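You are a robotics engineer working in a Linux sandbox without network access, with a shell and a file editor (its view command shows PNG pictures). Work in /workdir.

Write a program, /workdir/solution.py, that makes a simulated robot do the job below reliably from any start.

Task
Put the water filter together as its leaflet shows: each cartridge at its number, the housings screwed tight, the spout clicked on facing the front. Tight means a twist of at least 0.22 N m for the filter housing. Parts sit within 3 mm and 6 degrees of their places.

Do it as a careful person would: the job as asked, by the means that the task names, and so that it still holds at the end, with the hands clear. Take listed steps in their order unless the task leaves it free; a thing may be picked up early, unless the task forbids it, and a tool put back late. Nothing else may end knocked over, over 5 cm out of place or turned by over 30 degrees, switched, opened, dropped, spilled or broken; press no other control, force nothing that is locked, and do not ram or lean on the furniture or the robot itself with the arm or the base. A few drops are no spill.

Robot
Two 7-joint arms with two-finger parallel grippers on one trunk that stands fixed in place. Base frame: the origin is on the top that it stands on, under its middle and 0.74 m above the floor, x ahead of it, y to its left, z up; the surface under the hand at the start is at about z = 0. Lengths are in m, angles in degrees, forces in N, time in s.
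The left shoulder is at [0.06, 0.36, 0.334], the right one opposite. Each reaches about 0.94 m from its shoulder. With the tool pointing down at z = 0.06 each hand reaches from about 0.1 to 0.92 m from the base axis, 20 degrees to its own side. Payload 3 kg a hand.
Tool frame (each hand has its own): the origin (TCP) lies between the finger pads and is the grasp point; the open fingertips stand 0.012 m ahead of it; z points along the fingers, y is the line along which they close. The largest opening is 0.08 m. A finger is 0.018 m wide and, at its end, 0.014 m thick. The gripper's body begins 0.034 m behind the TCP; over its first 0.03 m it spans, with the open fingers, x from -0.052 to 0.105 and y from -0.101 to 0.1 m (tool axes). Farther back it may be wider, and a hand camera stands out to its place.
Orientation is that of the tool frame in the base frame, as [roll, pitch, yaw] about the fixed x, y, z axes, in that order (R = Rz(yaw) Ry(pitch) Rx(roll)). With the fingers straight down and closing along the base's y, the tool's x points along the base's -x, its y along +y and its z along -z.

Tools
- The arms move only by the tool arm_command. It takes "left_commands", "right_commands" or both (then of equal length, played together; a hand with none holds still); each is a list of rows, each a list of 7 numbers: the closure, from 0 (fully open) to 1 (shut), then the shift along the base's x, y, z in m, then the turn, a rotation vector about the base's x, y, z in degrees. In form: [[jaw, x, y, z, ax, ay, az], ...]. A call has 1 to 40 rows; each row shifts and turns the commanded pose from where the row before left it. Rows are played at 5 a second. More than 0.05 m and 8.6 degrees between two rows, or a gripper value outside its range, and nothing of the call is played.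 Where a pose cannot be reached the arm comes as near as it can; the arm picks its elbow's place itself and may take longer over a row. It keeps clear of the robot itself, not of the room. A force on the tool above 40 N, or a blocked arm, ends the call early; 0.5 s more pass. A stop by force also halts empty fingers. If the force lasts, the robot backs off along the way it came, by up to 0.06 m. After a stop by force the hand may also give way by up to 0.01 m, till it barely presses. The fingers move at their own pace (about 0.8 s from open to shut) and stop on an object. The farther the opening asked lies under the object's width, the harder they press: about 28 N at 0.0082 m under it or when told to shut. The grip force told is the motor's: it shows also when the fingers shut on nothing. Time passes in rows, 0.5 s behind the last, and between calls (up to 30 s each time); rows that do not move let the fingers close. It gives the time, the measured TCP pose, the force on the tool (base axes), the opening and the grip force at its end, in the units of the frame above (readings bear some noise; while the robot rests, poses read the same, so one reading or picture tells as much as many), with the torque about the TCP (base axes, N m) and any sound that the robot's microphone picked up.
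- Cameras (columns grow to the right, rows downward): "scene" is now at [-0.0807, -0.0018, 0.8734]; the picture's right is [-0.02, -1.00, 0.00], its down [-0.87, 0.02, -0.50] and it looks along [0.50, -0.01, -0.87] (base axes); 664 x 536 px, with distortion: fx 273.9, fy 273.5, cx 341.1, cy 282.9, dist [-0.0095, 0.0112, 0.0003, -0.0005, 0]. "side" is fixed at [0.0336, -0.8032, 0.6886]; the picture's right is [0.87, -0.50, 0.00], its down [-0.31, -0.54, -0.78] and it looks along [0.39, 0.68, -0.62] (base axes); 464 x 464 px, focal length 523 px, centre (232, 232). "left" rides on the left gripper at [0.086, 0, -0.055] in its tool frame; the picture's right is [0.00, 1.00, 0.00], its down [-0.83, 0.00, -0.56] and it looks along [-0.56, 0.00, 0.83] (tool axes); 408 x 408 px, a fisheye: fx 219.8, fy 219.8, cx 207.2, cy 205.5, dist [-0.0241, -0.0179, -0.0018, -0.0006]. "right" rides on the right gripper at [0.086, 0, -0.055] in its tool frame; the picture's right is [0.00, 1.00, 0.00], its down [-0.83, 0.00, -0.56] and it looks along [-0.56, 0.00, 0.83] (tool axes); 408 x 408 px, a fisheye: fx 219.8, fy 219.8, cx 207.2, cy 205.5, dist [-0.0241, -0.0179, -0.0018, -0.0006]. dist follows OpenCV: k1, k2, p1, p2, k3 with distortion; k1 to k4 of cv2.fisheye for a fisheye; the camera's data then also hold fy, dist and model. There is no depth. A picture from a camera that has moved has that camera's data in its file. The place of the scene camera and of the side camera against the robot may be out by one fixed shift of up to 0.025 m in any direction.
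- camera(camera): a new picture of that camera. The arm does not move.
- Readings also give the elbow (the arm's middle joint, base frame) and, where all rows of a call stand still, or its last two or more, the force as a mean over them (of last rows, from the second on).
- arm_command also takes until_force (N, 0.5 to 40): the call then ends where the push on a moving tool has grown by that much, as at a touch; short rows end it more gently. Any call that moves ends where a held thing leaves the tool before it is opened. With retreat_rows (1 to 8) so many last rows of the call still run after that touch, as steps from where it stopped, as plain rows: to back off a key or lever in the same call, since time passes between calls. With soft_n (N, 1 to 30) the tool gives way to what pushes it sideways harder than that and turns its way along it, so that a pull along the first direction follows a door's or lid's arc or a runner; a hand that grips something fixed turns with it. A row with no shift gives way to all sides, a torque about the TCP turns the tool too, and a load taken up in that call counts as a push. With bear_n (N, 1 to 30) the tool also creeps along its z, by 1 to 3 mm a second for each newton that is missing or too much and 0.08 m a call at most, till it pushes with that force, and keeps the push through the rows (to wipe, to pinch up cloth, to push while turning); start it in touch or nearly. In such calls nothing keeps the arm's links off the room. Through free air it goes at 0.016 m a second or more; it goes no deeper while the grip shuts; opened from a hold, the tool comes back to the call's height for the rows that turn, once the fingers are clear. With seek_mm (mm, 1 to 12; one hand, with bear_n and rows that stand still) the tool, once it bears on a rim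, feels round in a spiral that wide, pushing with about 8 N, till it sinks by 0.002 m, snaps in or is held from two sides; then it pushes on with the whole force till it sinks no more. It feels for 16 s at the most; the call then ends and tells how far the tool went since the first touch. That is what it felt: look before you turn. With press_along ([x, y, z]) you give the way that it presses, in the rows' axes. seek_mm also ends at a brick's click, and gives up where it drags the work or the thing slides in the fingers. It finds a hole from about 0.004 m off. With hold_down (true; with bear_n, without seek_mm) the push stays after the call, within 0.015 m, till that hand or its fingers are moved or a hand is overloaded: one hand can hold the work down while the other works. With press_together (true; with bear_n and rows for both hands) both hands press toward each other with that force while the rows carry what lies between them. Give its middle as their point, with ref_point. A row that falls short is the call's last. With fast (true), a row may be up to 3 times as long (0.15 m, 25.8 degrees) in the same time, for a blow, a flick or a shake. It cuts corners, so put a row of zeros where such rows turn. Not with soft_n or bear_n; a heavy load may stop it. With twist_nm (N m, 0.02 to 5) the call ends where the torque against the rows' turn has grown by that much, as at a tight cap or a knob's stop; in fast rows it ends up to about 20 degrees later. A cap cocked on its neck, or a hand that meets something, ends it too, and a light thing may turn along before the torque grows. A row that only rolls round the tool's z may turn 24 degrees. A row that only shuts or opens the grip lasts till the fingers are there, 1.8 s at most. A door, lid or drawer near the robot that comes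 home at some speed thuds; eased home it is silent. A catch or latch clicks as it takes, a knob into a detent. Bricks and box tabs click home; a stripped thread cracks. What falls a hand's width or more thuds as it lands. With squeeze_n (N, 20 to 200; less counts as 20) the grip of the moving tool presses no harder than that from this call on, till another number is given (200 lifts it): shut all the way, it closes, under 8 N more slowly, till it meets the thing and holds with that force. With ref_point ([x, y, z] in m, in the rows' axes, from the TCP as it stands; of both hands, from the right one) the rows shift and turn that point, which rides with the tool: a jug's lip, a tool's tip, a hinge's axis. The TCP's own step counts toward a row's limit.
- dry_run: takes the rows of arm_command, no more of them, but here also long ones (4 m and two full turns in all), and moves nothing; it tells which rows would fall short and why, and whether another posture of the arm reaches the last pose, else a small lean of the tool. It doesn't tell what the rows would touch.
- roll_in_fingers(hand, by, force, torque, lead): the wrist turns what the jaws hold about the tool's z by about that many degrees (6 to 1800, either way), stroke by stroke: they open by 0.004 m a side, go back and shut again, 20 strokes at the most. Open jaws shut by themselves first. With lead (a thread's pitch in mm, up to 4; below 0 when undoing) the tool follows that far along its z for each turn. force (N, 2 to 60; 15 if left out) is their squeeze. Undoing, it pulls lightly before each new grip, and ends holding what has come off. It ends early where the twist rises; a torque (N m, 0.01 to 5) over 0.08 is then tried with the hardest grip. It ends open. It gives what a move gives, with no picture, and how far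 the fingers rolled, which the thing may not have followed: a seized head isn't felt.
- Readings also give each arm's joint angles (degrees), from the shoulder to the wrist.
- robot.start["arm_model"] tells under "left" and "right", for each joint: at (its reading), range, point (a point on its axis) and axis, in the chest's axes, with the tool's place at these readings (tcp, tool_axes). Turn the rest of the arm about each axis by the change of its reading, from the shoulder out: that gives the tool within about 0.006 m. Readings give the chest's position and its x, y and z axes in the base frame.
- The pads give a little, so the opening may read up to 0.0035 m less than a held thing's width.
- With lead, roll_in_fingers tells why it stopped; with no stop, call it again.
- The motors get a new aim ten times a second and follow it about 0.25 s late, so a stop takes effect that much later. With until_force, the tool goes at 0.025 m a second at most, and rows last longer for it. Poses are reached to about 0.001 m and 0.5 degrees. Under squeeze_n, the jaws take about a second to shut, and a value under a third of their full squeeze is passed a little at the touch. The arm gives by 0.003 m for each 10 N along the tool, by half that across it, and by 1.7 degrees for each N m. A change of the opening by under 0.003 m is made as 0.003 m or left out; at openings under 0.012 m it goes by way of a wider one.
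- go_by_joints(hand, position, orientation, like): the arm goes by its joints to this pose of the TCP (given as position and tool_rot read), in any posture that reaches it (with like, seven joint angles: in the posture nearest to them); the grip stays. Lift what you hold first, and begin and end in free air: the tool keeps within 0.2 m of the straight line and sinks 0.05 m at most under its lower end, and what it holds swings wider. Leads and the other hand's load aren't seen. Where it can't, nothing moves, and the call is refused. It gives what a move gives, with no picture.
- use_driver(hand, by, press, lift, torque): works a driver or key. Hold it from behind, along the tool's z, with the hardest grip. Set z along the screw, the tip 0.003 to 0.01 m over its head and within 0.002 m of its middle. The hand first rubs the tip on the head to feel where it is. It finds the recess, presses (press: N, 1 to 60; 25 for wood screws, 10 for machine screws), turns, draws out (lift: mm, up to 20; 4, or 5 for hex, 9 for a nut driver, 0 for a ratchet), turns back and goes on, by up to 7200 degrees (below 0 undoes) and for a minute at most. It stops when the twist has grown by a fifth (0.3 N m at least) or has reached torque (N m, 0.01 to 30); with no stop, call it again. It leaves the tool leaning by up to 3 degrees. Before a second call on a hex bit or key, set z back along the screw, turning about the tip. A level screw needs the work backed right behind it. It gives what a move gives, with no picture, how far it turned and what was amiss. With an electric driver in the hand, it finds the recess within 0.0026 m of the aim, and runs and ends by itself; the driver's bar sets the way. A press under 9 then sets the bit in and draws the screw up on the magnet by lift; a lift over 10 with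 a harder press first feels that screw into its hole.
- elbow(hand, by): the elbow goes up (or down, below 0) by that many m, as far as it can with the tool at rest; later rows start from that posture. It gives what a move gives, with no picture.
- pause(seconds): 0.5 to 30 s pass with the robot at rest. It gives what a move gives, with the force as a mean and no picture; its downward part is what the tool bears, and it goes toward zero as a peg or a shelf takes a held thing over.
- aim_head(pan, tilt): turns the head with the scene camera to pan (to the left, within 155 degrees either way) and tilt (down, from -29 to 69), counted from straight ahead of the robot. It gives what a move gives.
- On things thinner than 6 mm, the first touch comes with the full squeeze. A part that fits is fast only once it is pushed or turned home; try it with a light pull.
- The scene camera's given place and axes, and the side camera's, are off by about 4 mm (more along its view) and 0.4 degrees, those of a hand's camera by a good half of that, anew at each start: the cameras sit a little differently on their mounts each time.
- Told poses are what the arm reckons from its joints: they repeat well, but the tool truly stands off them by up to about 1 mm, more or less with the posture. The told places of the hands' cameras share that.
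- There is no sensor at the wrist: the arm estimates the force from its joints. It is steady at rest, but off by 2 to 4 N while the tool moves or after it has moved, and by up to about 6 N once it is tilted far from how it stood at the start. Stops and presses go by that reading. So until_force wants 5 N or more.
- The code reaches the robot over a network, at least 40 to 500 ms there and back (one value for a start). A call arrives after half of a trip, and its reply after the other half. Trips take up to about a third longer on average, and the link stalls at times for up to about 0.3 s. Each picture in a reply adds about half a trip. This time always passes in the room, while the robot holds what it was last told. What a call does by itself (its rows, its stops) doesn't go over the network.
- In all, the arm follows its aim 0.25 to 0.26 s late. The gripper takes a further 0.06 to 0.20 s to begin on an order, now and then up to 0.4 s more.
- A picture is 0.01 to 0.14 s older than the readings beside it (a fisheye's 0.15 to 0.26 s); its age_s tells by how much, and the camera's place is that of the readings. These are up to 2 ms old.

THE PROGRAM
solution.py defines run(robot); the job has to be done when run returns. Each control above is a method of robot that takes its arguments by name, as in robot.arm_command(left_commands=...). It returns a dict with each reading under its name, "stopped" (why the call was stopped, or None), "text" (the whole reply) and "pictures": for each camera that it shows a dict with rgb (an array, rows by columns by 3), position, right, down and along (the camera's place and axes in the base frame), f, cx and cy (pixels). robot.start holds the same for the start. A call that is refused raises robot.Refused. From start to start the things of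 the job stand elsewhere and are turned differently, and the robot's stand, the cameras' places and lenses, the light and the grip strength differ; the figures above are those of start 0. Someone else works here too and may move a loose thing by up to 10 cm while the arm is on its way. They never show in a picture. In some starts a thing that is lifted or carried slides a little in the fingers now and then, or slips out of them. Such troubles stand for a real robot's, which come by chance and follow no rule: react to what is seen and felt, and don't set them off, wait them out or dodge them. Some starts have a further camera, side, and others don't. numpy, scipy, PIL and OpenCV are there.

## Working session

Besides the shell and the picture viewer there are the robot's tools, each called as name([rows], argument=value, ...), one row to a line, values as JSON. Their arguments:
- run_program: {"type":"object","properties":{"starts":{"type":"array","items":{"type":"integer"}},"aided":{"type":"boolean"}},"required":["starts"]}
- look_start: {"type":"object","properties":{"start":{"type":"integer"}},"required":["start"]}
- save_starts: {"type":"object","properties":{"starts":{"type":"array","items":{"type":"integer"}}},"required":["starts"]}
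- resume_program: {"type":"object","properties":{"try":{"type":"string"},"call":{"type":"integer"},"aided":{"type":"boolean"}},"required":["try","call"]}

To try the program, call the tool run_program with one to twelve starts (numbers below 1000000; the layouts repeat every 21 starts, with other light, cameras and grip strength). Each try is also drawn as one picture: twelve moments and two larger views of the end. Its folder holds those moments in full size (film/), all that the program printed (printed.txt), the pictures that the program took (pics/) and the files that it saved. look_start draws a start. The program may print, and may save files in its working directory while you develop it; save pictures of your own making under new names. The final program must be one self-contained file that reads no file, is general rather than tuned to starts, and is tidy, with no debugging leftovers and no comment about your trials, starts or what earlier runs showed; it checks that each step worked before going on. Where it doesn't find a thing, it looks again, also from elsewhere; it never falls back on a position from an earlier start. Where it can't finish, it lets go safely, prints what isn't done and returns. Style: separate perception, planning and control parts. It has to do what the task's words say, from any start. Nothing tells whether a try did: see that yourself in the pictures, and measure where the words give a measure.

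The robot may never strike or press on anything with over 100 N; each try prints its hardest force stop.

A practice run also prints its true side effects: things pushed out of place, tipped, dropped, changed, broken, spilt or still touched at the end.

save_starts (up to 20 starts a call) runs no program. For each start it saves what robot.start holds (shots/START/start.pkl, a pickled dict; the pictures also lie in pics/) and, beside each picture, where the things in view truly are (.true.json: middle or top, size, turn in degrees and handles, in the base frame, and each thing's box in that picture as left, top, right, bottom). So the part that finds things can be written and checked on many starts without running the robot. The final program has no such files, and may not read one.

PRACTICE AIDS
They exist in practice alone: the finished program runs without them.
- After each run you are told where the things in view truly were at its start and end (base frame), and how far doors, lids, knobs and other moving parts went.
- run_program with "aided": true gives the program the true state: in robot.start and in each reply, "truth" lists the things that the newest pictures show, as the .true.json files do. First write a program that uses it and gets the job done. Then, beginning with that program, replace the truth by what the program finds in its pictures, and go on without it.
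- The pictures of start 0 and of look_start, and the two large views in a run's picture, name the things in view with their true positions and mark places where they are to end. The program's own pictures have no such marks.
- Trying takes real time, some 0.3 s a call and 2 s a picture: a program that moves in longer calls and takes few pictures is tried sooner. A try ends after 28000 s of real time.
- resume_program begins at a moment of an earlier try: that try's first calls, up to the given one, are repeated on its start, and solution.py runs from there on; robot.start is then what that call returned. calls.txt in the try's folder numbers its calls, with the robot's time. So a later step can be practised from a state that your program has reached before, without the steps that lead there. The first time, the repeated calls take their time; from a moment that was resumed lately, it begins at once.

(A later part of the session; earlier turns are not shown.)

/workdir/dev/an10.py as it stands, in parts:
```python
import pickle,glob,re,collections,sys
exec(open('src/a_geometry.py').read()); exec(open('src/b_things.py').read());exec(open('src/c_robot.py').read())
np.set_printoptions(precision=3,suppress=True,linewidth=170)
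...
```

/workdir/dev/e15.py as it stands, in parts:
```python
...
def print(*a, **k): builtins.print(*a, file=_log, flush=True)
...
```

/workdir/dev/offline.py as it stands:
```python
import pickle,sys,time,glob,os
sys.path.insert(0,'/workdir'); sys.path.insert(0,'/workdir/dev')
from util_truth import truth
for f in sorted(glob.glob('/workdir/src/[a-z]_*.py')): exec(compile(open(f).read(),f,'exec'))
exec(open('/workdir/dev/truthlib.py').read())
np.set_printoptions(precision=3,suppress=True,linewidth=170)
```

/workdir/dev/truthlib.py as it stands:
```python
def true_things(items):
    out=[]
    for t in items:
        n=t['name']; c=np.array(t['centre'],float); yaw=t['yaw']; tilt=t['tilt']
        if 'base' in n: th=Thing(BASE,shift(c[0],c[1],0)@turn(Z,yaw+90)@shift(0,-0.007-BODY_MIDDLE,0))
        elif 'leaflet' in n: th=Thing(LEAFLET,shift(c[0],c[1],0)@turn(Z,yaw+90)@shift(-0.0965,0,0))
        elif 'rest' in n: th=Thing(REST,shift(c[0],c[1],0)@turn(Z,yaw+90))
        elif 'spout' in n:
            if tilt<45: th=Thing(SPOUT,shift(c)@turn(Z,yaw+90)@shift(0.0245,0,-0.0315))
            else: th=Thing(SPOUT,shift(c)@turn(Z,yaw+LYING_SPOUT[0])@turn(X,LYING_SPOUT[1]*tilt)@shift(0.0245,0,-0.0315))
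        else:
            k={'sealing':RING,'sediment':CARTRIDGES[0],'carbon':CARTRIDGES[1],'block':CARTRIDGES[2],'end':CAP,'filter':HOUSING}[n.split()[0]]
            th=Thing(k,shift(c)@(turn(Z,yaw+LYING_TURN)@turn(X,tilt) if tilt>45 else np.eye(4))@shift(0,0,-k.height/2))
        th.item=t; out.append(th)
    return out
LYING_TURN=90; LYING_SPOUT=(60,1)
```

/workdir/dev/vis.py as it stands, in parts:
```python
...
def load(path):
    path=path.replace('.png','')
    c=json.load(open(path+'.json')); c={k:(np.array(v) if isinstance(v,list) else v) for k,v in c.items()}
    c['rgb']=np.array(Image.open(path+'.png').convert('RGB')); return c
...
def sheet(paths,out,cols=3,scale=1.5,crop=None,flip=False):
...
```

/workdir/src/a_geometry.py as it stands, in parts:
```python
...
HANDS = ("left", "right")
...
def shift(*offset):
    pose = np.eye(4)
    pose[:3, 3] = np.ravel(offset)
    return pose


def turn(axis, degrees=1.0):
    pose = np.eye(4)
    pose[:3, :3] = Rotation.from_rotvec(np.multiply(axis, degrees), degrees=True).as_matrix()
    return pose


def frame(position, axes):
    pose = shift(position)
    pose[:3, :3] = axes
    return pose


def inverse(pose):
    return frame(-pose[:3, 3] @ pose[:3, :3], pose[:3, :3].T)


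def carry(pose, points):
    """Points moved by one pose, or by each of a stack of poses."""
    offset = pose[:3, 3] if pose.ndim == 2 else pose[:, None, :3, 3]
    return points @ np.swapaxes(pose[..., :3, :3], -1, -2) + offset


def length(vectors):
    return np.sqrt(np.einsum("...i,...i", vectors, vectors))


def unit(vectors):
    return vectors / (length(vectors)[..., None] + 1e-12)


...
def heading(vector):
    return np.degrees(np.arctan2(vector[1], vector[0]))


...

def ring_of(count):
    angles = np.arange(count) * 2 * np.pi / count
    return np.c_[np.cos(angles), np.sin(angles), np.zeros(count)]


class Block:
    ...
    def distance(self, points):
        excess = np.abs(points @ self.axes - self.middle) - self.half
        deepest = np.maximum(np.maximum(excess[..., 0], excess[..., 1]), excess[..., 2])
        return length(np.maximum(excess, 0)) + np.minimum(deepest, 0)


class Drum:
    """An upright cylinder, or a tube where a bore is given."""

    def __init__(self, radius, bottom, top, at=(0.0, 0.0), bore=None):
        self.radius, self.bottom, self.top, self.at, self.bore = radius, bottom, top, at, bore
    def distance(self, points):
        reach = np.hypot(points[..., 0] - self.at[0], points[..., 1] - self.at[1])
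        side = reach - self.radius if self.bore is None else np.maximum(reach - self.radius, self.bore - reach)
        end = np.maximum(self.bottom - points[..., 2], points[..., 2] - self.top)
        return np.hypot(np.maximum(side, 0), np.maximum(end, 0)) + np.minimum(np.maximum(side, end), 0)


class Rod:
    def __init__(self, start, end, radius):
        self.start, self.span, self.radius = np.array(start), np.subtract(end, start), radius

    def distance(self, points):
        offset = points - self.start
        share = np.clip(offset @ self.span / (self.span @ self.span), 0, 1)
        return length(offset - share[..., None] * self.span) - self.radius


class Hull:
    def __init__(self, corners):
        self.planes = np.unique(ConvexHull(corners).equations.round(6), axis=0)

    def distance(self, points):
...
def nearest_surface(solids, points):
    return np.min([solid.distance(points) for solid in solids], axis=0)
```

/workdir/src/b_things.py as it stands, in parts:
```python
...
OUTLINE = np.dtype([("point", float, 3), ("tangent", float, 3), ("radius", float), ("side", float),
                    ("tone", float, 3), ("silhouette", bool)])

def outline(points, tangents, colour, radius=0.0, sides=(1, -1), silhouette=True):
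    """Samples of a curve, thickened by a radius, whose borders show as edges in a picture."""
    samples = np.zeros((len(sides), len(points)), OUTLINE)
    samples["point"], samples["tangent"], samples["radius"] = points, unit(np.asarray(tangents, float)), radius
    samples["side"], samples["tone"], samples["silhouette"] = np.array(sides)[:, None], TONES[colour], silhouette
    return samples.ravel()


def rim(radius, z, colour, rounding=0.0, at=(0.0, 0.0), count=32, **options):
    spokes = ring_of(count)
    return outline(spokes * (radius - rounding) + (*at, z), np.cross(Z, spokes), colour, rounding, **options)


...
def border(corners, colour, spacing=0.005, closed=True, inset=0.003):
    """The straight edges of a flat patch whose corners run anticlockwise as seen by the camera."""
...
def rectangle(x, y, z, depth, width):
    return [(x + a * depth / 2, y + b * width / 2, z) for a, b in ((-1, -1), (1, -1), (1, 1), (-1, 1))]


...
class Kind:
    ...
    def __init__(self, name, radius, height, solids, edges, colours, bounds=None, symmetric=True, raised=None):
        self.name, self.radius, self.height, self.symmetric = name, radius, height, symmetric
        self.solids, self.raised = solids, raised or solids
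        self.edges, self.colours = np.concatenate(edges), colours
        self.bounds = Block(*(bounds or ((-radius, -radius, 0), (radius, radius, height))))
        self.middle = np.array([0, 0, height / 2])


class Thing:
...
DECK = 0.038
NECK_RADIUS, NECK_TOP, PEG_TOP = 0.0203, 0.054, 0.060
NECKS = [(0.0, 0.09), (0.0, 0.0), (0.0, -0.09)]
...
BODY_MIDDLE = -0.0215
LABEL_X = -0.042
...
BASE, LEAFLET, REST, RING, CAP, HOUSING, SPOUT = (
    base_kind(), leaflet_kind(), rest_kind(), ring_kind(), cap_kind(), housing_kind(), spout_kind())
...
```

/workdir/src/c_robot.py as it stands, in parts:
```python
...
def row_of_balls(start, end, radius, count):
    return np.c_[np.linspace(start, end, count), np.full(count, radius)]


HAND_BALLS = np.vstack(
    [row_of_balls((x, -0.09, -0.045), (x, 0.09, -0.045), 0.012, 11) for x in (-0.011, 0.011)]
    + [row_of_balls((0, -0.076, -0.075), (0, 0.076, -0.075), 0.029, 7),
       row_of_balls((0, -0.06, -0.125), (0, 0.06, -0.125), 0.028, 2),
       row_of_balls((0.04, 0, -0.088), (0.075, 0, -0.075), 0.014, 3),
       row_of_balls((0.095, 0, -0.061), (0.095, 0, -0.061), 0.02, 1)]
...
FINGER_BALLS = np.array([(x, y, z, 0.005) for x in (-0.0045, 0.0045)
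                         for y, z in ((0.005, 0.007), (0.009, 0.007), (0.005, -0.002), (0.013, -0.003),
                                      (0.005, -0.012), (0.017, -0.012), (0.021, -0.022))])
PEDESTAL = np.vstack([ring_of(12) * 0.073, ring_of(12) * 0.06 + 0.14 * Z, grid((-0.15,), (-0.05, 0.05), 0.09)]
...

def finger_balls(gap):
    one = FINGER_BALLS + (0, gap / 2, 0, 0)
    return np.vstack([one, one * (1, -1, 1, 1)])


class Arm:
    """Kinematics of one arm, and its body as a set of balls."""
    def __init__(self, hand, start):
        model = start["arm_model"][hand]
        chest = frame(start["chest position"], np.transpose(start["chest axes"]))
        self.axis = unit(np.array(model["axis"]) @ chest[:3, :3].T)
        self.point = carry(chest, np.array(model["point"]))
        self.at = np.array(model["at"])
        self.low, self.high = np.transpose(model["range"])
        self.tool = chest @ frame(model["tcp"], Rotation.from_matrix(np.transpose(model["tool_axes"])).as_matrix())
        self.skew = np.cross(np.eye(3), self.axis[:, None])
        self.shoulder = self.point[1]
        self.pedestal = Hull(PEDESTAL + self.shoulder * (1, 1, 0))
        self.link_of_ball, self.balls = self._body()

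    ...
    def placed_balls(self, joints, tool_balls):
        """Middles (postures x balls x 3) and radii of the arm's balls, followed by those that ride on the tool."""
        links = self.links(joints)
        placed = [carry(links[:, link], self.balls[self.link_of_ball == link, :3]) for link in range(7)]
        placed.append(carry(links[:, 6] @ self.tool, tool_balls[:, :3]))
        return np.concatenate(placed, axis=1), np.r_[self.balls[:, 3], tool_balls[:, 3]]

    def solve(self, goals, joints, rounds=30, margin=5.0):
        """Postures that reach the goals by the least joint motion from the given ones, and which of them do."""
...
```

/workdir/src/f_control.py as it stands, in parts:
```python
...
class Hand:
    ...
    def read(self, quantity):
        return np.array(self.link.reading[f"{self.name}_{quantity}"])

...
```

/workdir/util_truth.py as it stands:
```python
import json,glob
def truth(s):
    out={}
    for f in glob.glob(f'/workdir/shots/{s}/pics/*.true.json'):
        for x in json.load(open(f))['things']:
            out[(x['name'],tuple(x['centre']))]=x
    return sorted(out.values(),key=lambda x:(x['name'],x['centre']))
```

```bash
cd /workdir && python - <<'E'
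import re
s=open('src/a_geometry.py').read()
s=s.replace('''        return length(np.maximum(excess, 0)) + np.minimum(deepest, 0)

''','''        return length(np.maximum(excess, 0)) + np.minimum(deepest, 0)

    def skin(self):
        lattice = np.array(list(itertools.product(np.linspace(-1, 1, 9), repeat=3)))
        return (self.middle + self.half * lattice[(np.abs(lattice) == 1).sum(1) >= 2]) @ self.axes.T

''')
s=s.replace('''        return np.hypot(np.maximum(side, 0), np.maximum(end, 0)) + np.minimum(np.maximum(side, end), 0)

''','''        return np.hypot(np.maximum(side, 0), np.maximum(end, 0)) + np.minimum(np.maximum(side, end), 0)

    def skin(self):
        return np.vstack([ring_of(16) * self.radius + (*self.at, z) for z in (self.bottom, self.top)])

''')
s=s.replace('''        return length(offset - share[..., None] * self.span) - self.radius

''','''        return length(offset - share[..., None] * self.span) - self.radius

    def skin(self):
        star = np.vstack([np.eye(3), -np.eye(3)]) * self.radius
        return np.vstack([self.start + star, self.start + self.span + star])

''')
s=s.replace('''def ring_of(count):''','''def ramp(values, start, end):
    """0 at start, 1 at end, level beyond."""
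    return np.clip((values - start) / (end - start), 0, 1)


def ring_of(count):''')
open('src/a_geometry.py','w').write(s)
s=open('src/b_things.py').read()
s=s.replace('''        self.middle = np.array([0, 0, height / 2])
''','''        self.middle = np.array([0, 0, height / 2])
        self.skin = np.vstack([solid.skin() for solid in solids])
''')
open('src/b_things.py','w').write(s)
E
cat > src/d_perception.py <<'E'
# ======================================================================================
# Perception
# ======================================================================================

LENS_LIMIT = 1.02
TABLE = Block((-0.05, -0.68, -0.01), (0.74, 0.68, 0.01))
# Hue and saturation of each colour in the plane of (red - green, green - blue), and the width in hue.
HUES = {"red": (10, 0.15, 0.33, 22), "orange": (55, 0.36, 0.48, 22), "wood": (42, 0.08, 0.2, 20),
        "green": (140, 0.15, 0.35, 30), "blue": (-130, 0.2, 0.4, 30), "glass": (-130, 0.05, 0.15, 35)}
GREYS = ("white", "black", "steel")
CELL = 0.004


class Camera:
    """A fisheye on a hand. Its error is a shift, a rotation vector and a change of the focal length."""

    def __init__(self, picture):
        self.focal, self.centre = np.array([picture["f"], picture["fy"]]), np.array([picture["cx"], picture["cy"]])
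        self.bend = np.poly1d([value for k in picture["dist"][3::-1] for value in (k, 0)] + [1, 0])
        self.error = np.zeros(7)
        rows, columns = picture["rgb"].shape[:2]
        offsets = (np.dstack(np.meshgrid(np.arange(columns), np.arange(rows))) - self.centre) / self.focal
        angles = np.linspace(0, 1.35, 100)
        angle = np.interp(length(offsets), self.bend(angles), angles)[..., None]
        self.rays = np.dstack([unit(offsets) * np.sin(angle), np.cos(angle)]).astype(np.float32)
        self.lit = length(offsets) < LENS_LIMIT

    def project(self, points):
        aside = np.hypot(points[..., 0], points[..., 1]) + 1e-9
        radius = self.bend(np.minimum(np.arctan2(aside, points[..., 2]), 1.35)) * (1 + self.error[6])
        return self.centre + self.focal * points[..., :2] * (radius / aside)[..., None]


class View:
    """A picture, scaled so that the bare table is of value 1, and which of its pixels the robot hides."""

    def __init__(self, picture, camera, robot_balls, things):
        self.camera = camera
        self.told = frame(picture["position"], Rotation.from_matrix(
            np.transpose([picture["right"], picture["down"], picture["along"]])).as_matrix())
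        self.open = camera.lit & ~self.behind(robot_balls)
        self.rgb = self.balanced(picture["rgb"].astype(np.float32) + 2, things)
        self.shares = {}

    @property
    def pose(self):
        return self.told @ shift(self.camera.error[:3]) @ turn(self.camera.error[3:6])

    def project(self, points):
        return self.camera.project(carry(inverse(self.pose), points))

    @staticmethod
    def sample(image, pixels):
        flat = pixels.reshape(-1, pixels.shape[-2], 2).astype(np.float32)
        values = cv2.remap(image.astype(np.float32, copy=False), flat, None, cv2.INTER_LINEAR)
        return values.reshape(pixels.shape[:-1] + image.shape[2:])

    def behind(self, balls):
        middles = carry(inverse(self.pose), balls[:, :3])
        ahead = (middles[:, 2] > -balls[:, 3]) & (length(middles) > balls[:, 3] + 0.02)
        middles, radii = middles[ahead], balls[ahead, 3]
        cosines = np.cos(np.arcsin(radii / length(middles)) + 0.012).astype(np.float32)
        coarse = (self.camera.rays[::2, ::2] @ unit(middles).T.astype(np.float32) > cosines).any(-1)
        return cv2.resize(coarse.astype(np.uint8), self.camera.lit.shape[::-1]) > 0

    def covered(self, things, margin=3):
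        mask = np.zeros(self.open.shape, np.uint8)
        for thing in things:
            corners = cv2.convexHull(self.project(carry(thing.pose, thing.kind.skin)).round().astype(np.int32))
            cv2.fillConvexPoly(mask, corners, 1)
            cv2.polylines(mask, [corners], True, 1, 2 * margin)
        return mask > 0

    def balanced(self, rgb, things):
        pose, small = self.pose, np.s_[1::4, 1::4]
        rays = self.camera.rays[small] @ pose[:3, :3].T
        spots = pose[:3, 3] + rays * pose[2, 3] / np.maximum(-rays[..., 2:], 1e-3)
        bare = (TABLE.distance(spots) < 0) & (self.open & ~self.covered(things))[small]
        colours = cv2.blur(rgb, (4, 4))[small]
        table = typical = np.median(colours[bare if bare.sum() > 100 else self.open[small]], axis=0)
        for tolerance in (0.35, 0.25, 0.2):
            ratio = np.log(colours / table)
            plain = (bare & (np.abs(ratio.mean(-1)) < tolerance) & (np.ptp(ratio, axis=-1) < 0.15))[..., None]
            sums = cv2.GaussianBlur(np.dstack([colours * plain, plain]).astype(np.float32), (0, 0), 7)
            table = (sums[..., :3] + 0.02 * typical) / (sums[..., 3:] + 0.02)
        return rgb / cv2.resize(table.astype(np.float32), rgb.shape[1::-1])

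    def share(self, colour):
        """For each pixel, from 0 to 1, how much it looks like that colour."""
        if colour not in self.shares:
            rgb = cv2.GaussianBlur(self.rgb, (0, 0), 0.7)
            red, green, blue = np.moveaxis(rgb / np.maximum(rgb.max(-1, keepdims=True), 0.5), -1, 0)
            saturation, brightness = np.hypot(red - green, green - blue), rgb.mean(-1)
            if colour in HUES:
                hue, faint, full, width = HUES[colour]
                off = (np.degrees(np.arctan2(green - blue, red - green)) - hue + 180) % 360 - 180
                share = ramp(saturation, faint, full) * np.exp(-(off / width) ** 4)
            elif colour == "steel":
                disc = cv2.getStructuringElement(cv2.MORPH_ELLIPSE, (5, 5))
                share = ramp(cv2.morphologyEx(np.log(brightness), cv2.MORPH_GRADIENT, disc), 0.12, 0.4)
            else:
                share = ramp(brightness, *((1.05, 1.5) if colour == "white" else (0.75, 0.5)))
            self.shares[colour] = share * ramp(saturation, 0.25, 0.15) if colour in GREYS else share
        return self.shares[colour]

    def evidence(self, colour, known):
        """The share of a colour and a mask of the pixels that known things cannot account for, as two channels."""
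        alike = [thing for thing in known if colour in GREYS or thing.kind is LEAFLET
                 or any(colour == shown for shown, _, _ in thing.kind.colours)]
        usable = self.open & ~self.covered(alike)
        return np.dstack([self.share(colour) * usable, usable]).astype(np.float32)


def colour_score(thing, views, known):
    """How well the colours at a thing's place bear it out, and how much of it is in sight of the best view."""
    score, weights, sight = 0.0, 1e-6, np.zeros(len(views))
    for colour, points, weight in thing.kind.colours:
        placed = carry(thing.pose, points)
        found = np.array([view.sample(view.evidence(colour, known), view.project(placed)).mean(0) for view in views])
        score += weight * found[:, 0].sum()
        weights += max(weight, 0) * found[:, 1].sum()
        sight += max(weight, 0) * found[:, 1]
    return score / weights, sight.max() / sum(max(weight, 0) for _, _, weight in thing.kind.colours)


def visible_edges(thing, view, others):
    """Points on the edges that a thing shows in a view, with their tangents, outward directions and tones."""
    edges, eye = thing.kind.edges, carry(inverse(thing.pose), view.pose[:3, 3])
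    sight, tangents, radii = edges["point"] - eye, edges["tangent"], edges["radius"][:, None]
    square = sight - tangents * np.sum(sight * tangents, axis=1, keepdims=True)
    sine = np.minimum(radii / (length(square)[:, None] + 1e-9), 1)
    outward = unit(np.cross(sight, tangents)) * edges["side"][:, None]
    points = edges["point"] + radii * (outward * np.sqrt(1 - sine ** 2) - unit(square) * sine)
    sight, depths = unit(points - eye), np.geomspace(0.002, 0.11, 12)[:, None, None]
    beside = points + 0.0008 * outward
    free = nearest_surface(thing.kind.solids, beside - sight * depths).min(0) > -0.0003
    alone = nearest_surface(thing.kind.raised, beside + sight * np.vstack([depths, 0 * depths[:1]])).min(0) > 0
    shown = free & (alone | ~edges["silhouette"]) & (sine[:, 0] < 0.9)
    points = carry(thing.pose, points)
    shown &= view.sample(view.open, view.project(points)) > 0.99
    rays = points + unit(view.pose[:3, 3] - points) * np.linspace(0.005, 0.16, 24)[:, None, None]
    for other in others:
        if shown.any() and length(other.middle - thing.middle) < 0.2 + other.kind.radius + thing.kind.radius:
            shown[shown] = other.distance(rays[:, shown]).min(0) > 0.0015
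    turned = thing.pose[:3, :3].T
    return points[shown], tangents[shown] @ turned, outward[shown] @ turned, edges["tone"][shown]


def edge_offsets(view, pixels, normals, tones, reach):
    """How far along its normal each edge lies from where it was expected, in pixels, and how clear it is."""
    offsets = np.arange(-round(2 * reach) - 4, round(2 * reach) + 5) / 2
    sideways = normals[:, ::-1] * (1, -1)
    spots = pixels[:, None] + normals[:, None] * offsets[:, None]
    colours = np.mean([view.sample(view.rgb, spots + sideways[:, None] * side) for side in (-1, 0, 1)], axis=0)
    either_way = ~tones.any(1)
    profiles = np.einsum("nkc,nc->nk", colours, np.where(either_way[:, None], 1 / 3, tones))
    falls = (profiles[:, :-2] - profiles[:, 2:]) / (0.4 + 0.6 * colours[:, 1:-1].mean(-1))
    falls = cv2.GaussianBlur(falls, (5, 1), 1.0)
    falls[either_way] = np.abs(falls[either_way])
    before, here, after, offsets = falls[:, :-2], falls[:, 1:-1], falls[:, 2:], offsets[2:-2]
    peaks = np.where((here >= before) & (here > after), np.sqrt(ramp(here, 0.015, 0.3)), 0)
    best = np.arange(len(pixels)), np.argmax(peaks * np.exp(-0.7 * (offsets / reach) ** 2), axis=1)
    between = 0.5 * (before - after)[best] / np.minimum((before - 2 * here + after)[best], -1e-9)
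    return offsets[best[1]] + 0.5 * np.clip(between, -1, 1), ramp(peaks[best], 0.1, 0.55)


def fit(thing, views, others, spread, doubt=0.005, axes=np.eye(3), camera=None):
    """Moves a thing until its edges match the pictures, and tells the share of them that do.

    `spread` is how freely it may shift along and turn about the axes, `doubt` how far off its edges may be at first.
    With `camera`, that camera's error is adjusted as well.
    """
    thing, start, moved, support = Thing(thing.kind, thing.pose), thing.pose, np.zeros(6), 0.0
    pivot = frame(thing.middle, axes)
    stiffness = 1 / np.r_[spread, CAMERA_SPREAD] ** 2
    for narrowing in (1, 1, 0.7, 0.5, 0.35, 0.25, 0.15, 0.1):
        rows, misses, weights = [], [], []
        for view in views:
            points, tangents, outward, tones = visible_edges(thing, view, others)
            if not len(points):
                continue
            pixels, eye = view.project(points), view.pose
            slopes = np.stack([view.project(points + 1e-5 * axis) - pixels for axis in np.eye(3)], -1) / 1e-5
            normals = unit(np.einsum("npx,nx->np", slopes, tangents))[:, ::-1] * (1, -1)
            pulls = np.einsum("np,npx->nx", normals, slopes)
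            signs = np.sign(np.sum(pulls * outward, axis=1, keepdims=True))
            normals, pulls = normals * signs, pulls * signs
            reach = np.clip(narrowing * doubt * np.median(length(pulls)), 1.8, 16)
            offsets, clarity = edge_offsets(view, pixels, normals, tones, reach)
            of_thing = [pulls @ axes, np.radians(np.cross(points - thing.middle, pulls) @ axes)]
            of_camera = np.c_[-pulls @ eye[:3, :3], -np.radians(np.cross(points - eye[:3, 3], pulls) @ eye[:3, :3]),
                              np.sum(normals * (pixels - view.camera.centre), axis=1)]
            rows.append(np.hstack(of_thing + [of_camera * (view.camera is camera)]))
            misses.append(offsets)
            weights.append(np.c_[clarity, np.full(len(points), reach)])
        if not rows:
            break
        rows, misses, (clarity, reach) = np.vstack(rows), np.concatenate(misses), np.vstack(weights).T
        so_far, change = np.r_[moved, camera.error if camera else np.zeros(7)], np.zeros(13)
        for scale in (0.8, 0.5, 0.35):
            trust = clarity / (1 + ((misses - rows @ change) / (scale * reach)) ** 2) ** 2
            change = np.linalg.solve(rows.T @ (rows * trust[:, None]) + np.diag(stiffness),
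                                     rows.T @ (trust * misses) - stiffness * so_far)
        moved += change[:6]
        thing.pose = pivot @ shift(moved[:3]) @ turn(moved[3:]) @ inverse(pivot) @ start
        if camera:
            camera.error = camera.error + change[6:]
        support = np.sum(clarity * np.exp(-((misses - rows @ change) / 1.2) ** 2)) / max(len(misses), 12)
    return thing, support


CAMERA_SPREAD = (0.003, 0.003, 0.003, 0.4, 0.4, 0.4, 0.005)
ON_TABLE = (0.03, 0.03, 0.0003, 0.05, 0.05, 30.0)
E
cat >> dev/offline.py <<'E'
def all_balls(start,reading,hand):
    out=[]
    for h in HANDS:
        arm=Arm(h,start); m,r=arm.placed_balls(reading[h+'_joint angles'],np.zeros((0,4)))
        out.append(np.c_[m[0],r])
        T=frame(reading[h+'_position'],Rotation.from_euler('xyz',reading[h+'_tool_rot'],degrees=True).as_matrix())
        b=np.vstack([HAND_BALLS,finger_balls(reading[h+'_finger_gap'])]); out.append(np.c_[carry(T,b[:,:3]),b[:,3]])
        out.append(STAND_BALLS+(*arm.shoulder[:2],0,0))
    return np.vstack(out+[POST_BALLS])
def load_run(path):
    D=pickle.load(open(path+'/shots.pkl','rb')); things=true_things(D['truth']); cams={}
    for s in D['shots']:
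        cam=cams.setdefault(s['hand'],Camera(s['picture']))
        s['view']=View(s['picture'],cam,all_balls(D['start'],s['reading'],s['hand']),[t for t in things if t.kind in (BASE,LEAFLET)] if s['tag']!='survey' else [])
    return D['shots'],things,cams
def draw(view,things,others=(),scale=3,box=None,raw=None):
    im=(np.clip(view.rgb*100,0,255)).astype(np.uint8) if raw is None else raw.copy(); im[~view.open]//=2
    im=cv2.resize(im,None,fx=scale,fy=scale,interpolation=cv2.INTER_CUBIC)
    for t in things:
        p=visible_edges(t,view,[o for o in others if o is not t and o.kind is not t.kind or length(o.middle-t.middle)>0.02])[0]
        if len(p):
            for q in (view.project(p)+0.5)*scale-0.5: cv2.circle(im,(int(round(q[0]*4)),int(round(q[1]*4))),4,(255,255,0),-1,cv2.LINE_AA,2)
    if box is not None:
        c=(view.project(box[0])*scale).astype(int); h=box[1]*scale; im=np.pad(im,((h,h),(h,h),(0,0))); c=np.clip(c,0,408*scale); im=im[c[1]:c[1]+2*h,c[0]:c[0]+2*h]
    return np.ascontiguousarray(im)
import vis
E
python - <<'E'
s=open('/workdir/src/c_robot.py').read()
s=s.replace('''

def finger_balls''','''
STAND_BALLS = np.vstack([row_of_balls((0, 0, 0.02), (0, 0, 0.14), 0.075, 3), row_of_balls((-0.08, 0, 0.04), (-0.08, 0, 0.04), 0.09, 1)]
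                        + [row_of_balls((0, y, 0.005), (-0.06, y, 0.005), 0.028, 3) for y in (-0.075, 0.075)])
POST_BALLS = np.vstack([row_of_balls((0, 0, 0.01), (0, 0, 0.05), 0.058, 2), row_of_balls((-0.1, 0, 0.1), (0.06, 0, 0.1), 0.035, 6),
                        row_of_balls((0, 0, 0.1), (-0.06, 0, 0.55), 0.025, 15)])


def finger_balls''',1)
open('/workdir/src/c_robot.py','w').write(s)
E
cat > /tmp/t.py <<'E'
exec(open('/workdir/dev/offline.py').read())
t0=time.time(); S,things,cams=load_run('runs/020_start22'); print(time.time()-t0,len(S))
base=[t for t in things if t.kind is BASE][0]
for h in HANDS:
    V=[s['view'] for s in S if s['hand']==h and s['tag']=='base']
    t0=time.time(); b,sup=fit(base,V,[t for t in things if t is not base],ON_TABLE,0.008,camera=cams[h]); print(h,b.pose[:3,3],heading(b.pose[:3,0]),sup,cams[h].error*[1e3,1e3,1e3,1,1,1,100],time.time()-t0)
    b,sup=fit(b,V,[t for t in things if t is not base],ON_TABLE,0.002,camera=cams[h]); print(h,b.pose[:3,3],heading(b.pose[:3,0]),sup,cams[h].error*[1e3,1e3,1e3,1,1,1,100],time.time()-t0)
print(base.pose[:3,3])
V=[s['view'] for s in S if s['hand']==h and s['tag'] in('base','survey')]
vis.sheet([draw(V[1],[b],things,2),draw(V[3],[b],things,2)],'v/a.png',cols=2,scale=1)
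E
OPENBLAS_NUM_THREADS=1 timeout 300 python /tmp/t.py
```

```text
0.71620774269104 24
left [ 0.32   0.122 -0.   ] 0.21102999666301517 0.5768822244932735 [ 0.899  3.045 -1.402  0.237  0.048 -0.073  0.153] 0.1799471378326416
left [ 0.32   0.122 -0.   ] 0.2135339551783462 0.5771701897927546 [ 0.901  3.028 -1.367  0.237  0.047 -0.076  0.152] 0.35091495513916016
right [ 0.319  0.122 -0.   ] -0.016933161189466927 0.5991880573384056 [-0.773  3.452 -1.927 -0.069 -0.067 -0.006  0.072] 0.18265867233276367
right [ 0.319  0.122 -0.   ] -0.019544337339051913 0.5996817923336296 [-0.761  3.434 -1.874 -0.069 -0.069 -0.005  0.069] 0.35988855361938477
[0.32  0.121 0.   ]
```

View /workdir/v/a.png

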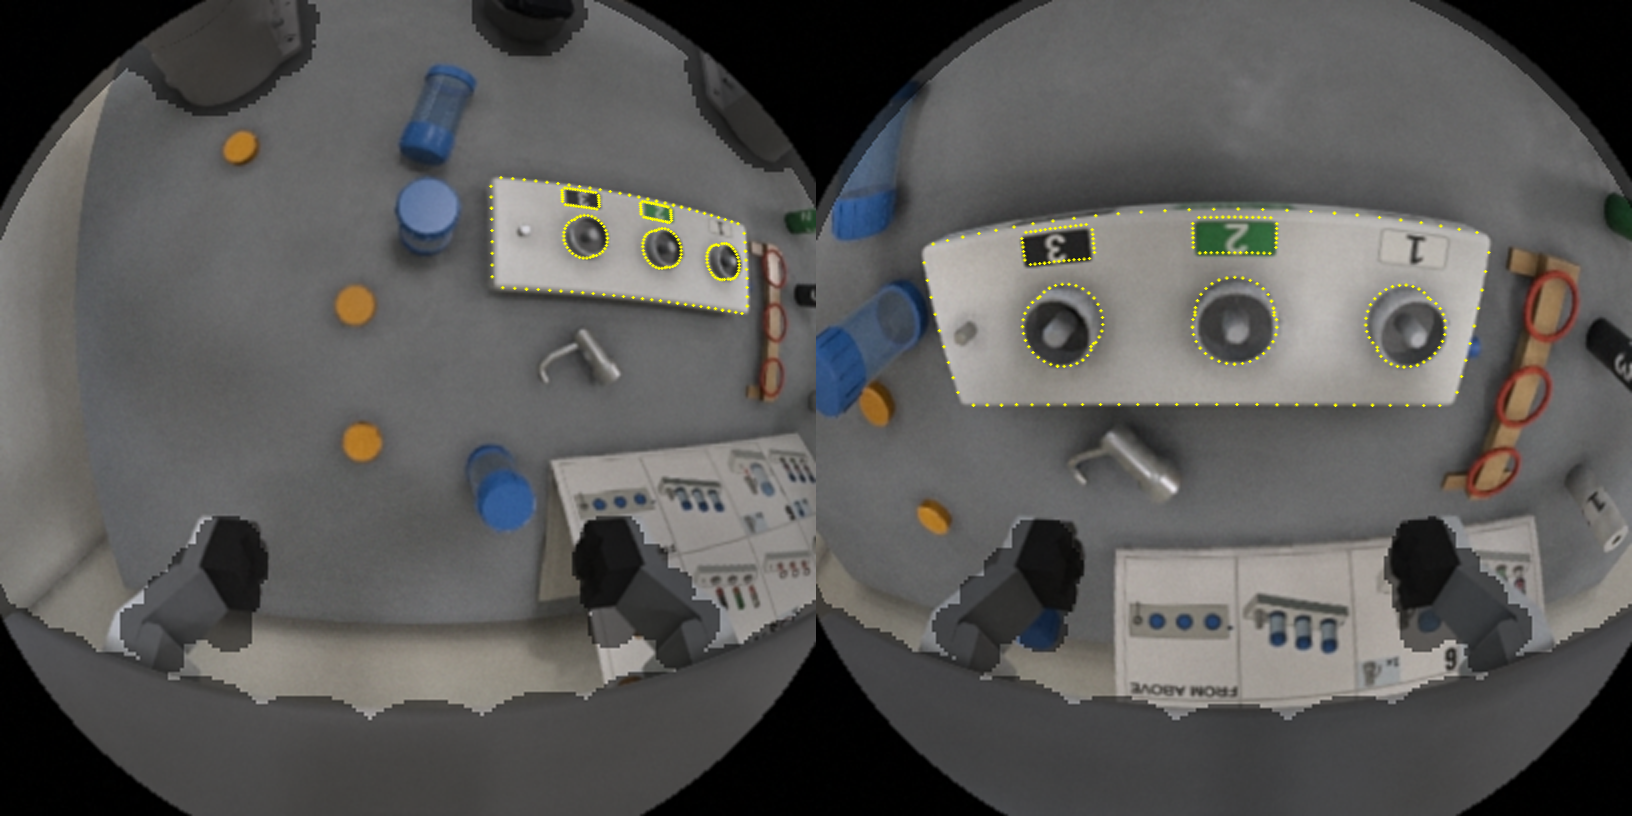

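```bash
cd /workdir && python - <<'E'
s=open('/workdir/src/c_robot.py').read()
s=s.replace('''((0.005, 0.007), (0.009, 0.007), (0.005, -0.002), (0.013, -0.003),
                                      (0.005, -0.012), (0.017, -0.012), (0.021, -0.022))])''','''((0.005, 0.007), (0.0115, 0.007), (0.005, -0.002), (0.014, -0.003),
                                      (0.007, -0.011), (0.019, -0.012), (0.025, -0.021), (0.014, -0.022))])''')
open('/workdir/src/c_robot.py','w').write(s)
s=open('/workdir/src/d_perception.py').read()
s=s.replace("+ 0.012).astype","+ 0.02).astype")
open('/workdir/src/d_perception.py','w').write(s)
E
cat >> dev/offline.py <<'E'
def residuals(thing,views,others,reach=2.5):
    """per edge-sample residual in mm (outward positive) using groups"""
    out=[]
    for v in views:
        points,tangents,outward,tones=visible_edges(thing,v,others)
        if not len(points): continue
        pixels=v.project(points); sl=np.stack([v.project(points+1e-5*a)-pixels for a in np.eye(3)],-1)/1e-5
        n=unit(np.einsum("npx,nx->np",sl,tangents))[:,::-1]*(1,-1); pulls=np.einsum("np,npx->nx",n,sl); sg=np.sign(np.sum(pulls*outward,1,keepdims=True)); n=n*sg; pulls=pulls*sg
        o,c=edge_offsets(v,pixels,n,tones,reach)
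        out.append(np.c_[o/np.sum(pulls*outward,1)*1e3,c,o])
    return np.vstack(out) if out else np.zeros((0,3))
def with_edges(kind,edges):
    k=copy.copy(kind); k.edges=edges; return k
E
cat > /tmp/t.py <<'E'
exec(open('/workdir/dev/offline.py').read())
runs=[load_run(f'runs/020_start{s}') for s in (22,23,24,27)]
def groups():
    G={}
    c=rectangle(0,BODY_MIDDLE,DECK,0.11,0.32)
    for i,n in enumerate(('-y','+x','+y','-x')): G['deck '+n]=border([c[i],c[(i+1)%4]],'white',0.012,False,0.01)
    for j,col in ((1,'green'),(2,'black')):
        c=rectangle(LABEL_X,NECKS[j][1],DECK,0.018,0.04)
        for i,n in enumerate(('-y','+x','+y','-x')): G[col+n]=border([c[i],c[(i+1)%4]],col,0.003,False)
    for z in (DECK,NECK_TOP):
        for j,at in enumerate(NECKS):
            e=rim(NECK_RADIUS,z,'black',at=at); d=e['point'][:,:2]-at
            for n,m in (('-y',d[:,1]<-.013),('+y',d[:,1]>.013),('-x',d[:,0]<-.013),('+x',d[:,0]>.013)): G[f'neck{j} {z} {n}']=e[m]
    return G
G=groups(); R={k:[] for k in G}; errs=[]
for S,things,cams in runs:
    base=[t for t in things if t.kind is BASE][0]; oth=[t for t in things if t is not base]
    for h in HANDS:
        V=[s['view'] for s in S if s['hand']==h and s['tag'] in ('base','survey')]
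        b,sup=fit(base,V,oth,ON_TABLE,0.008,camera=cams[h]); errs.append(cams[h].error*[1e3,1e3,1e3,1,1,1,100]); print(h,(b.pose[:3,3]-base.pose[:3,3])*1e3,round(heading(b.pose[:3,0]),2),round(sup,2),errs[-1])
        V=[s['view'] for s in S if s['hand']==h and s['tag'] in ('base',)]
        for k,e in G.items(): R[k].append(residuals(Thing(with_edges(BASE,e),b.pose),V,oth))
print('mean',np.mean(errs,0),'sd',np.std(errs,0))
for k,r in R.items():
    r=np.vstack(r); g=r[r[:,1]>0.4]
    if len(g): print(k.ljust(18),len(r),'clear %.2f'%(len(g)/len(r)),np.percentile(g[:,0],[16,50,84]).round(2))
E
OPENBLAS_NUM_THREADS=1 timeout 300 python /tmp/t.py
```

```text
left [-0.054  0.772 -0.162] 0.08 0.65 [ 0.609  3.939 -1.573  0.453  0.123  0.136  0.183]
right [-0.613  0.212 -0.073] 0.16 0.65 [ 0.25   3.707 -3.073 -0.023 -0.295 -0.272  0.51 ]
left [-0.175  0.367 -0.05 ] 0.09 0.7 [ 1.48   1.271 -2.708  0.301  0.241 -0.187  0.049]
right [-0.204  0.511  0.015] -0.03 0.68 [ 1.239  1.11  -1.912  0.075  0.076  0.062 -0.019]
left [-0.778 -0.553 -0.045] 0.39 0.65 [-2.264  0.52  -1.189  0.317  0.195 -0.117 -0.015]
right [-0.511  1.598  0.026] -0.37 0.67 [ 2.322  3.543 -2.091  0.283 -0.305  0.489 -0.2  ]
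left [-0.627  0.91  -0.183] 0.2 0.7 [ -0.435   3.487 -10.344   0.073   0.217  -0.294   0.065]
right [-0.041  0.127 -0.134] 0.03 0.65 [ 0.338  6.017 -6.023  0.195 -0.537 -0.1    0.297]
mean [ 0.442  2.949 -3.614  0.209 -0.036 -0.035  0.109] sd [1.295 1.722 2.904 0.148 0.279 0.242 0.204]
deck -y            208 clear 1.00 [-0.09  0.45  0.91]
deck +x            648 clear 1.00 [-0.6  -0.23  0.04]
deck +y            215 clear 0.99 [-0.13  0.25  0.77]
deck -x            598 clear 0.99 [-0.17  0.09  0.4 ]
green-y            144 clear 0.99 [-3.44 -1.75 -0.13]
green+x            312 clear 0.93 [-0.22  0.24  0.99]
green+y            144 clear 1.00 [-2.74 -0.75  0.48]
green-x            312 clear 0.91 [-2.52 -1.94 -1.24]
black-y            144 clear 1.00 [-2.2   0.03  0.6 ]
black+x            312 clear 1.00 [-0.08  0.52  1.31]
black+y            144 clear 1.00 [-3.06 -2.05  0.25]
black-x            312 clear 1.00 [-2.29 -1.39 -0.9 ]
neck0 0.038 -y     144 clear 0.98 [-1.93 -1.47 -0.62]
neck0 0.038 +y     96 clear 0.78 [0.08 0.82 1.65]
neck0 0.038 -x     176 clear 0.82 [-1.34 -0.59  0.71]
neck0 0.038 +x     77 clear 0.82 [-1.87 -0.79  0.79]
neck1 0.038 -y     112 clear 0.86 [-1.6  -1.19  0.12]
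neck1 0.038 +y     112 clear 0.92 [-1.07 -0.43  0.81]
neck1 0.038 -x     168 clear 0.89 [-0.56 -0.    0.67]
neck1 0.038 +x     80 clear 0.96 [-0.57  0.39  1.71]
neck2 0.038 -y     96 clear 0.83 [-0.43 -0.12  0.44]
neck2 0.038 +y     144 clear 0.97 [-1.19 -0.72  0.64]
neck2 0.038 -x     176 clear 0.86 [-0.77 -0.06  0.66]
neck2 0.038 +x     78 clear 0.92 [-0.9   0.26  1.22]
neck0 0.054 -y     95 clear 0.96 [-2.41 -1.58 -0.8 ]
neck0 0.054 +y     152 clear 1.00 [-1.25 -0.08  0.37]
neck0 0.054 -x     112 clear 0.97 [-3.36 -2.4  -0.68]
neck0 0.054 +x     200 clear 0.99 [-2.4  -1.28 -0.13]
neck1 0.054 -y     128 clear 0.91 [-2.29 -0.87 -0.39]
neck1 0.054 +y     128 clear 1.00 [-1.75 -0.62  0.04]
neck1 0.054 -x     96 clear 1.00 [-3.08 -2.3  -1.07]
neck1 0.054 +x     184 clear 1.00 [-2.42 -1.03 -0.65]
neck2 0.054 -y     152 clear 0.99 [-1.74 -0.66  0.04]
neck2 0.054 +y     96 clear 0.99 [-2.4  -1.03 -0.64]
neck2 0.054 -x     112 clear 0.99 [-3.2  -2.49 -1.27]
neck2 0.054 +x     200 clear 0.99 [-2.65 -1.29 -0.37]
```

```bash
cd /workdir && cat > /tmp/t.py <<'E'
exec(open('/workdir/dev/offline.py').read())
from scipy.optimize import least_squares
runs=[load_run(f'runs/020_start{s}') for s in (22,23,24,27)]
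names='xlo xhi ylo yhi zedge lx ld lw rfoot rbore ztop ly zl'.split()
p0=np.array([-.055,.055,-.1815,.1385,.038,-.0408,.0165,.037,.020,.018,.054,0,.038])
def edges(p):
    xlo,xhi,ylo,yhi,ze,lx,ld,lw,rf,rb,zt,ly,zl=p
    def bd(c,col,n,ins):
        c=np.array(c); return np.concatenate([outline(np.linspace(a+ins*unit(b-a),b-ins*unit(b-a),k),unit(b-a),col,sides=(1,),silhouette=False) for a,b,k in zip(c,np.roll(c,-1,0),n)])
    E=[bd([(xlo,ylo,ze),(xhi,ylo,ze),(xhi,yhi,ze),(xlo,yhi,ze)],'white',(9,27,9,27),.01)]
    E+=[bd(rectangle(lx,NECKS[j][1]+ly,zl,ld,lw),c,(6,13,6,13),.003) for j,c in((1,'green'),(2,'black'))]
    E+=[rim(rf,DECK,'black',at=at) for at in NECKS]+[rim(rb,zt,'black',at=at,sides=(1,),silhouette=False) for at in NECKS]
    g=np.concatenate([np.full(len(e),i) for i,e in enumerate(E)]); E=np.concatenate(E); return E,g
C=[]
for S,things,cams in runs:
    base=[t for t in things if t.kind is BASE][0]; oth=[t for t in things if t is not base]
    for h in HANDS: C.append(dict(cam=cams[h],V=[s['view'] for s in S if s['hand']==h and not s['tag'].startswith('near')],base=base,b=base,oth=oth))
p=p0.copy()
for it in range(6):
    E,g=edges(p); K=with_edges(BASE,E); obs=[]
    for c in C:
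        c['b'],c['sup']=fit(Thing(K,c['b'].pose),c['V'],c['oth'],ON_TABLE,0.006 if it==0 else 0.002,camera=c['cam'])
        for v in c['V']:
            pts,tan,out,tones=visible_edges(c['b'],v,c['oth'])
            if not len(pts): continue
            idx=np.array([np.argmin(length(carry(c['b'].pose,E['point'])-q)) for q in pts])
            px=v.project(pts); sl=np.stack([v.project(pts+1e-5*a)-px for a in np.eye(3)],-1)/1e-5
            n=unit(np.einsum("npx,nx->np",sl,tan))[:,::-1]*(1,-1); pl=np.einsum("np,npx->nx",n,sl); sg=np.sign(np.sum(pl*out,1,keepdims=True)); n=n*sg; pl=pl*sg
            o,cl=edge_offsets(v,px,n,tones,2.0); eye=v.pose
            J=np.zeros((len(pts),len(p)+10*len(C)))
            for k in range(len(p)):
                d=p.copy(); d[k]+=1e-5; J[:,k]=np.sum(pl*((edges(d)[0]['point']-E['point'])[idx]@c['b'].pose[:3,:3].T),1)/1e-5
            j=len(p)+10*[id(x) for x in C].index(id(c))
            J[:,j:j+10]=np.c_[pl[:,:2],np.radians(np.cross(pts-c['b'].middle,pl))[:,2],-pl@eye[:3,:3],-np.radians(np.cross(pts-eye[:3,3],pl)@eye[:3,:3]),np.sum(n*(px-v.camera.centre),1)]
            obs.append((J,o,cl,g[idx]))
    J,o,cl,gg=(np.concatenate(x) for x in zip(*obs)); w=cl/(1+(o/0.8)**2)**2/3
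    sp=np.r_[np.full(len(p),0.003),np.tile(np.r_[0.001,0.001,0.3,0.0015,0.0015,0.0015,.25,.25,.25,0.001],len(C))]
    cur=np.r_[p-p0,np.concatenate([np.r_[(c['b'].pose-c['base'].pose)[:2,3],heading(c['b'].pose[:3,0]),c['cam'].error] for c in C])]
    d=np.linalg.solve(J.T@(J*w[:,None])+np.diag(sp**-2),J.T@(w*o)-cur/sp**2); p=p+d[:len(p)]
    for i,c in enumerate(C): c['cam'].error=c['cam'].error+d[len(p)+10*i+3:len(p)+10*i+10]
print(dict(zip(names,(p*1e3).round(2).tolist())))
er=np.array([c['cam'].error*[1e3,1e3,1e3,1,1,1,100] for c in C])
for c,e in zip(C,er): print((c['b'].pose-c['base'].pose)[:2,3]*1e3,round(heading(c['b'].pose[:3,0]),2),round(c['sup'],2),e)
print('mean',er.mean(0),'sd',er.std(0))
for k in range(9): m=(gg==k)&(cl>0.4); print(k,m.sum(),np.percentile(o[m],[16,50,84]).round(2))
ims=[]
for c in C[:2]+C[6:]:
    v=c['V'][2 if c['cam'] is not runs[0][2]['x' if 0 else 'left'] else 3]
    i,j=np.meshgrid(np.arange(-190,150,.45),np.arange(-62,62,.45)); P=carry(c['b'].pose,np.dstack([j/1e3,i/1e3,0*i+DECK]))
    im=np.clip(v.sample(v.rgb,v.project(P))*100,0,255).astype(np.uint8)
    for q in E['point'][E['point'][:,2]<0.045]: im[int(round((q[0]*1e3+62)/.45)),int(round((q[1]*1e3+190)/.45))]=(255,0,0)
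    ims.append(im)
vis.sheet(ims,'v/a.png',cols=2,scale=1)
E
OPENBLAS_NUM_THREADS=1 timeout 550 python /tmp/t.py
```

```text
{'xlo': -54.96, 'xhi': 54.51, 'ylo': -181.87, 'yhi': 137.77, 'zedge': 35.13, 'lx': -40.82, 'ld': 16.18, 'lw': 36.61, 'rfoot': 21.01, 'rbore': 17.52, 'ztop': 53.84, 'ly': -0.16, 'zl': 37.82}
[0.067 0.906] 0.04 0.8 [ 0.967  0.773  1.689  0.043  0.008  0.083 -0.006]
[-0.47   1.088] -0.07 0.79 [-0.474  1.515  0.897 -0.221 -0.129 -0.018  0.129]
[0.091 0.712] 0.06 0.84 [ 1.992 -2.333  1.504 -0.058  0.099 -0.243 -0.029]
[-0.156  1.069] 0.04 0.83 [ 0.06  -1.785  0.916 -0.231  0.321  0.05   0.002]
[-0.474 -0.046] -0.04 0.75 [-0.287 -2.643  2.054 -0.051 -0.205  0.107  0.005]
[-0.107  1.971] -0.14 0.78 [ 0.539  1.182 -0.085 -0.069  0.002  0.291 -0.089]
[-0.486  1.351] 0.1 0.77 [-0.145 -0.756 -5.776 -0.457  0.148 -0.216 -0.114]
[-0.175  1.158] -0.09 0.77 [ 0.024  2.924 -2.256 -0.104 -0.446  0.001  0.011]
mean [ 0.334 -0.14  -0.132 -0.144 -0.025  0.007 -0.011] sd [0.761 1.9   2.482 0.146 0.22  0.162 0.069]
0 2797 [-0.3   0.01  0.48]
1 2271 [-0.5  -0.2   0.18]
2 2301 [-0.32  0.05  0.47]
3 1275 [-0.32  0.07  1.14]
4 1353 [-0.24  0.07  1.41]
5 1337 [-0.27  0.06  1.29]
6 1883 [-0.47 -0.05  0.28]
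7 1964 [-0.42 -0.05  0.25]
8 1933 [-0.44 -0.07  0.24]
```

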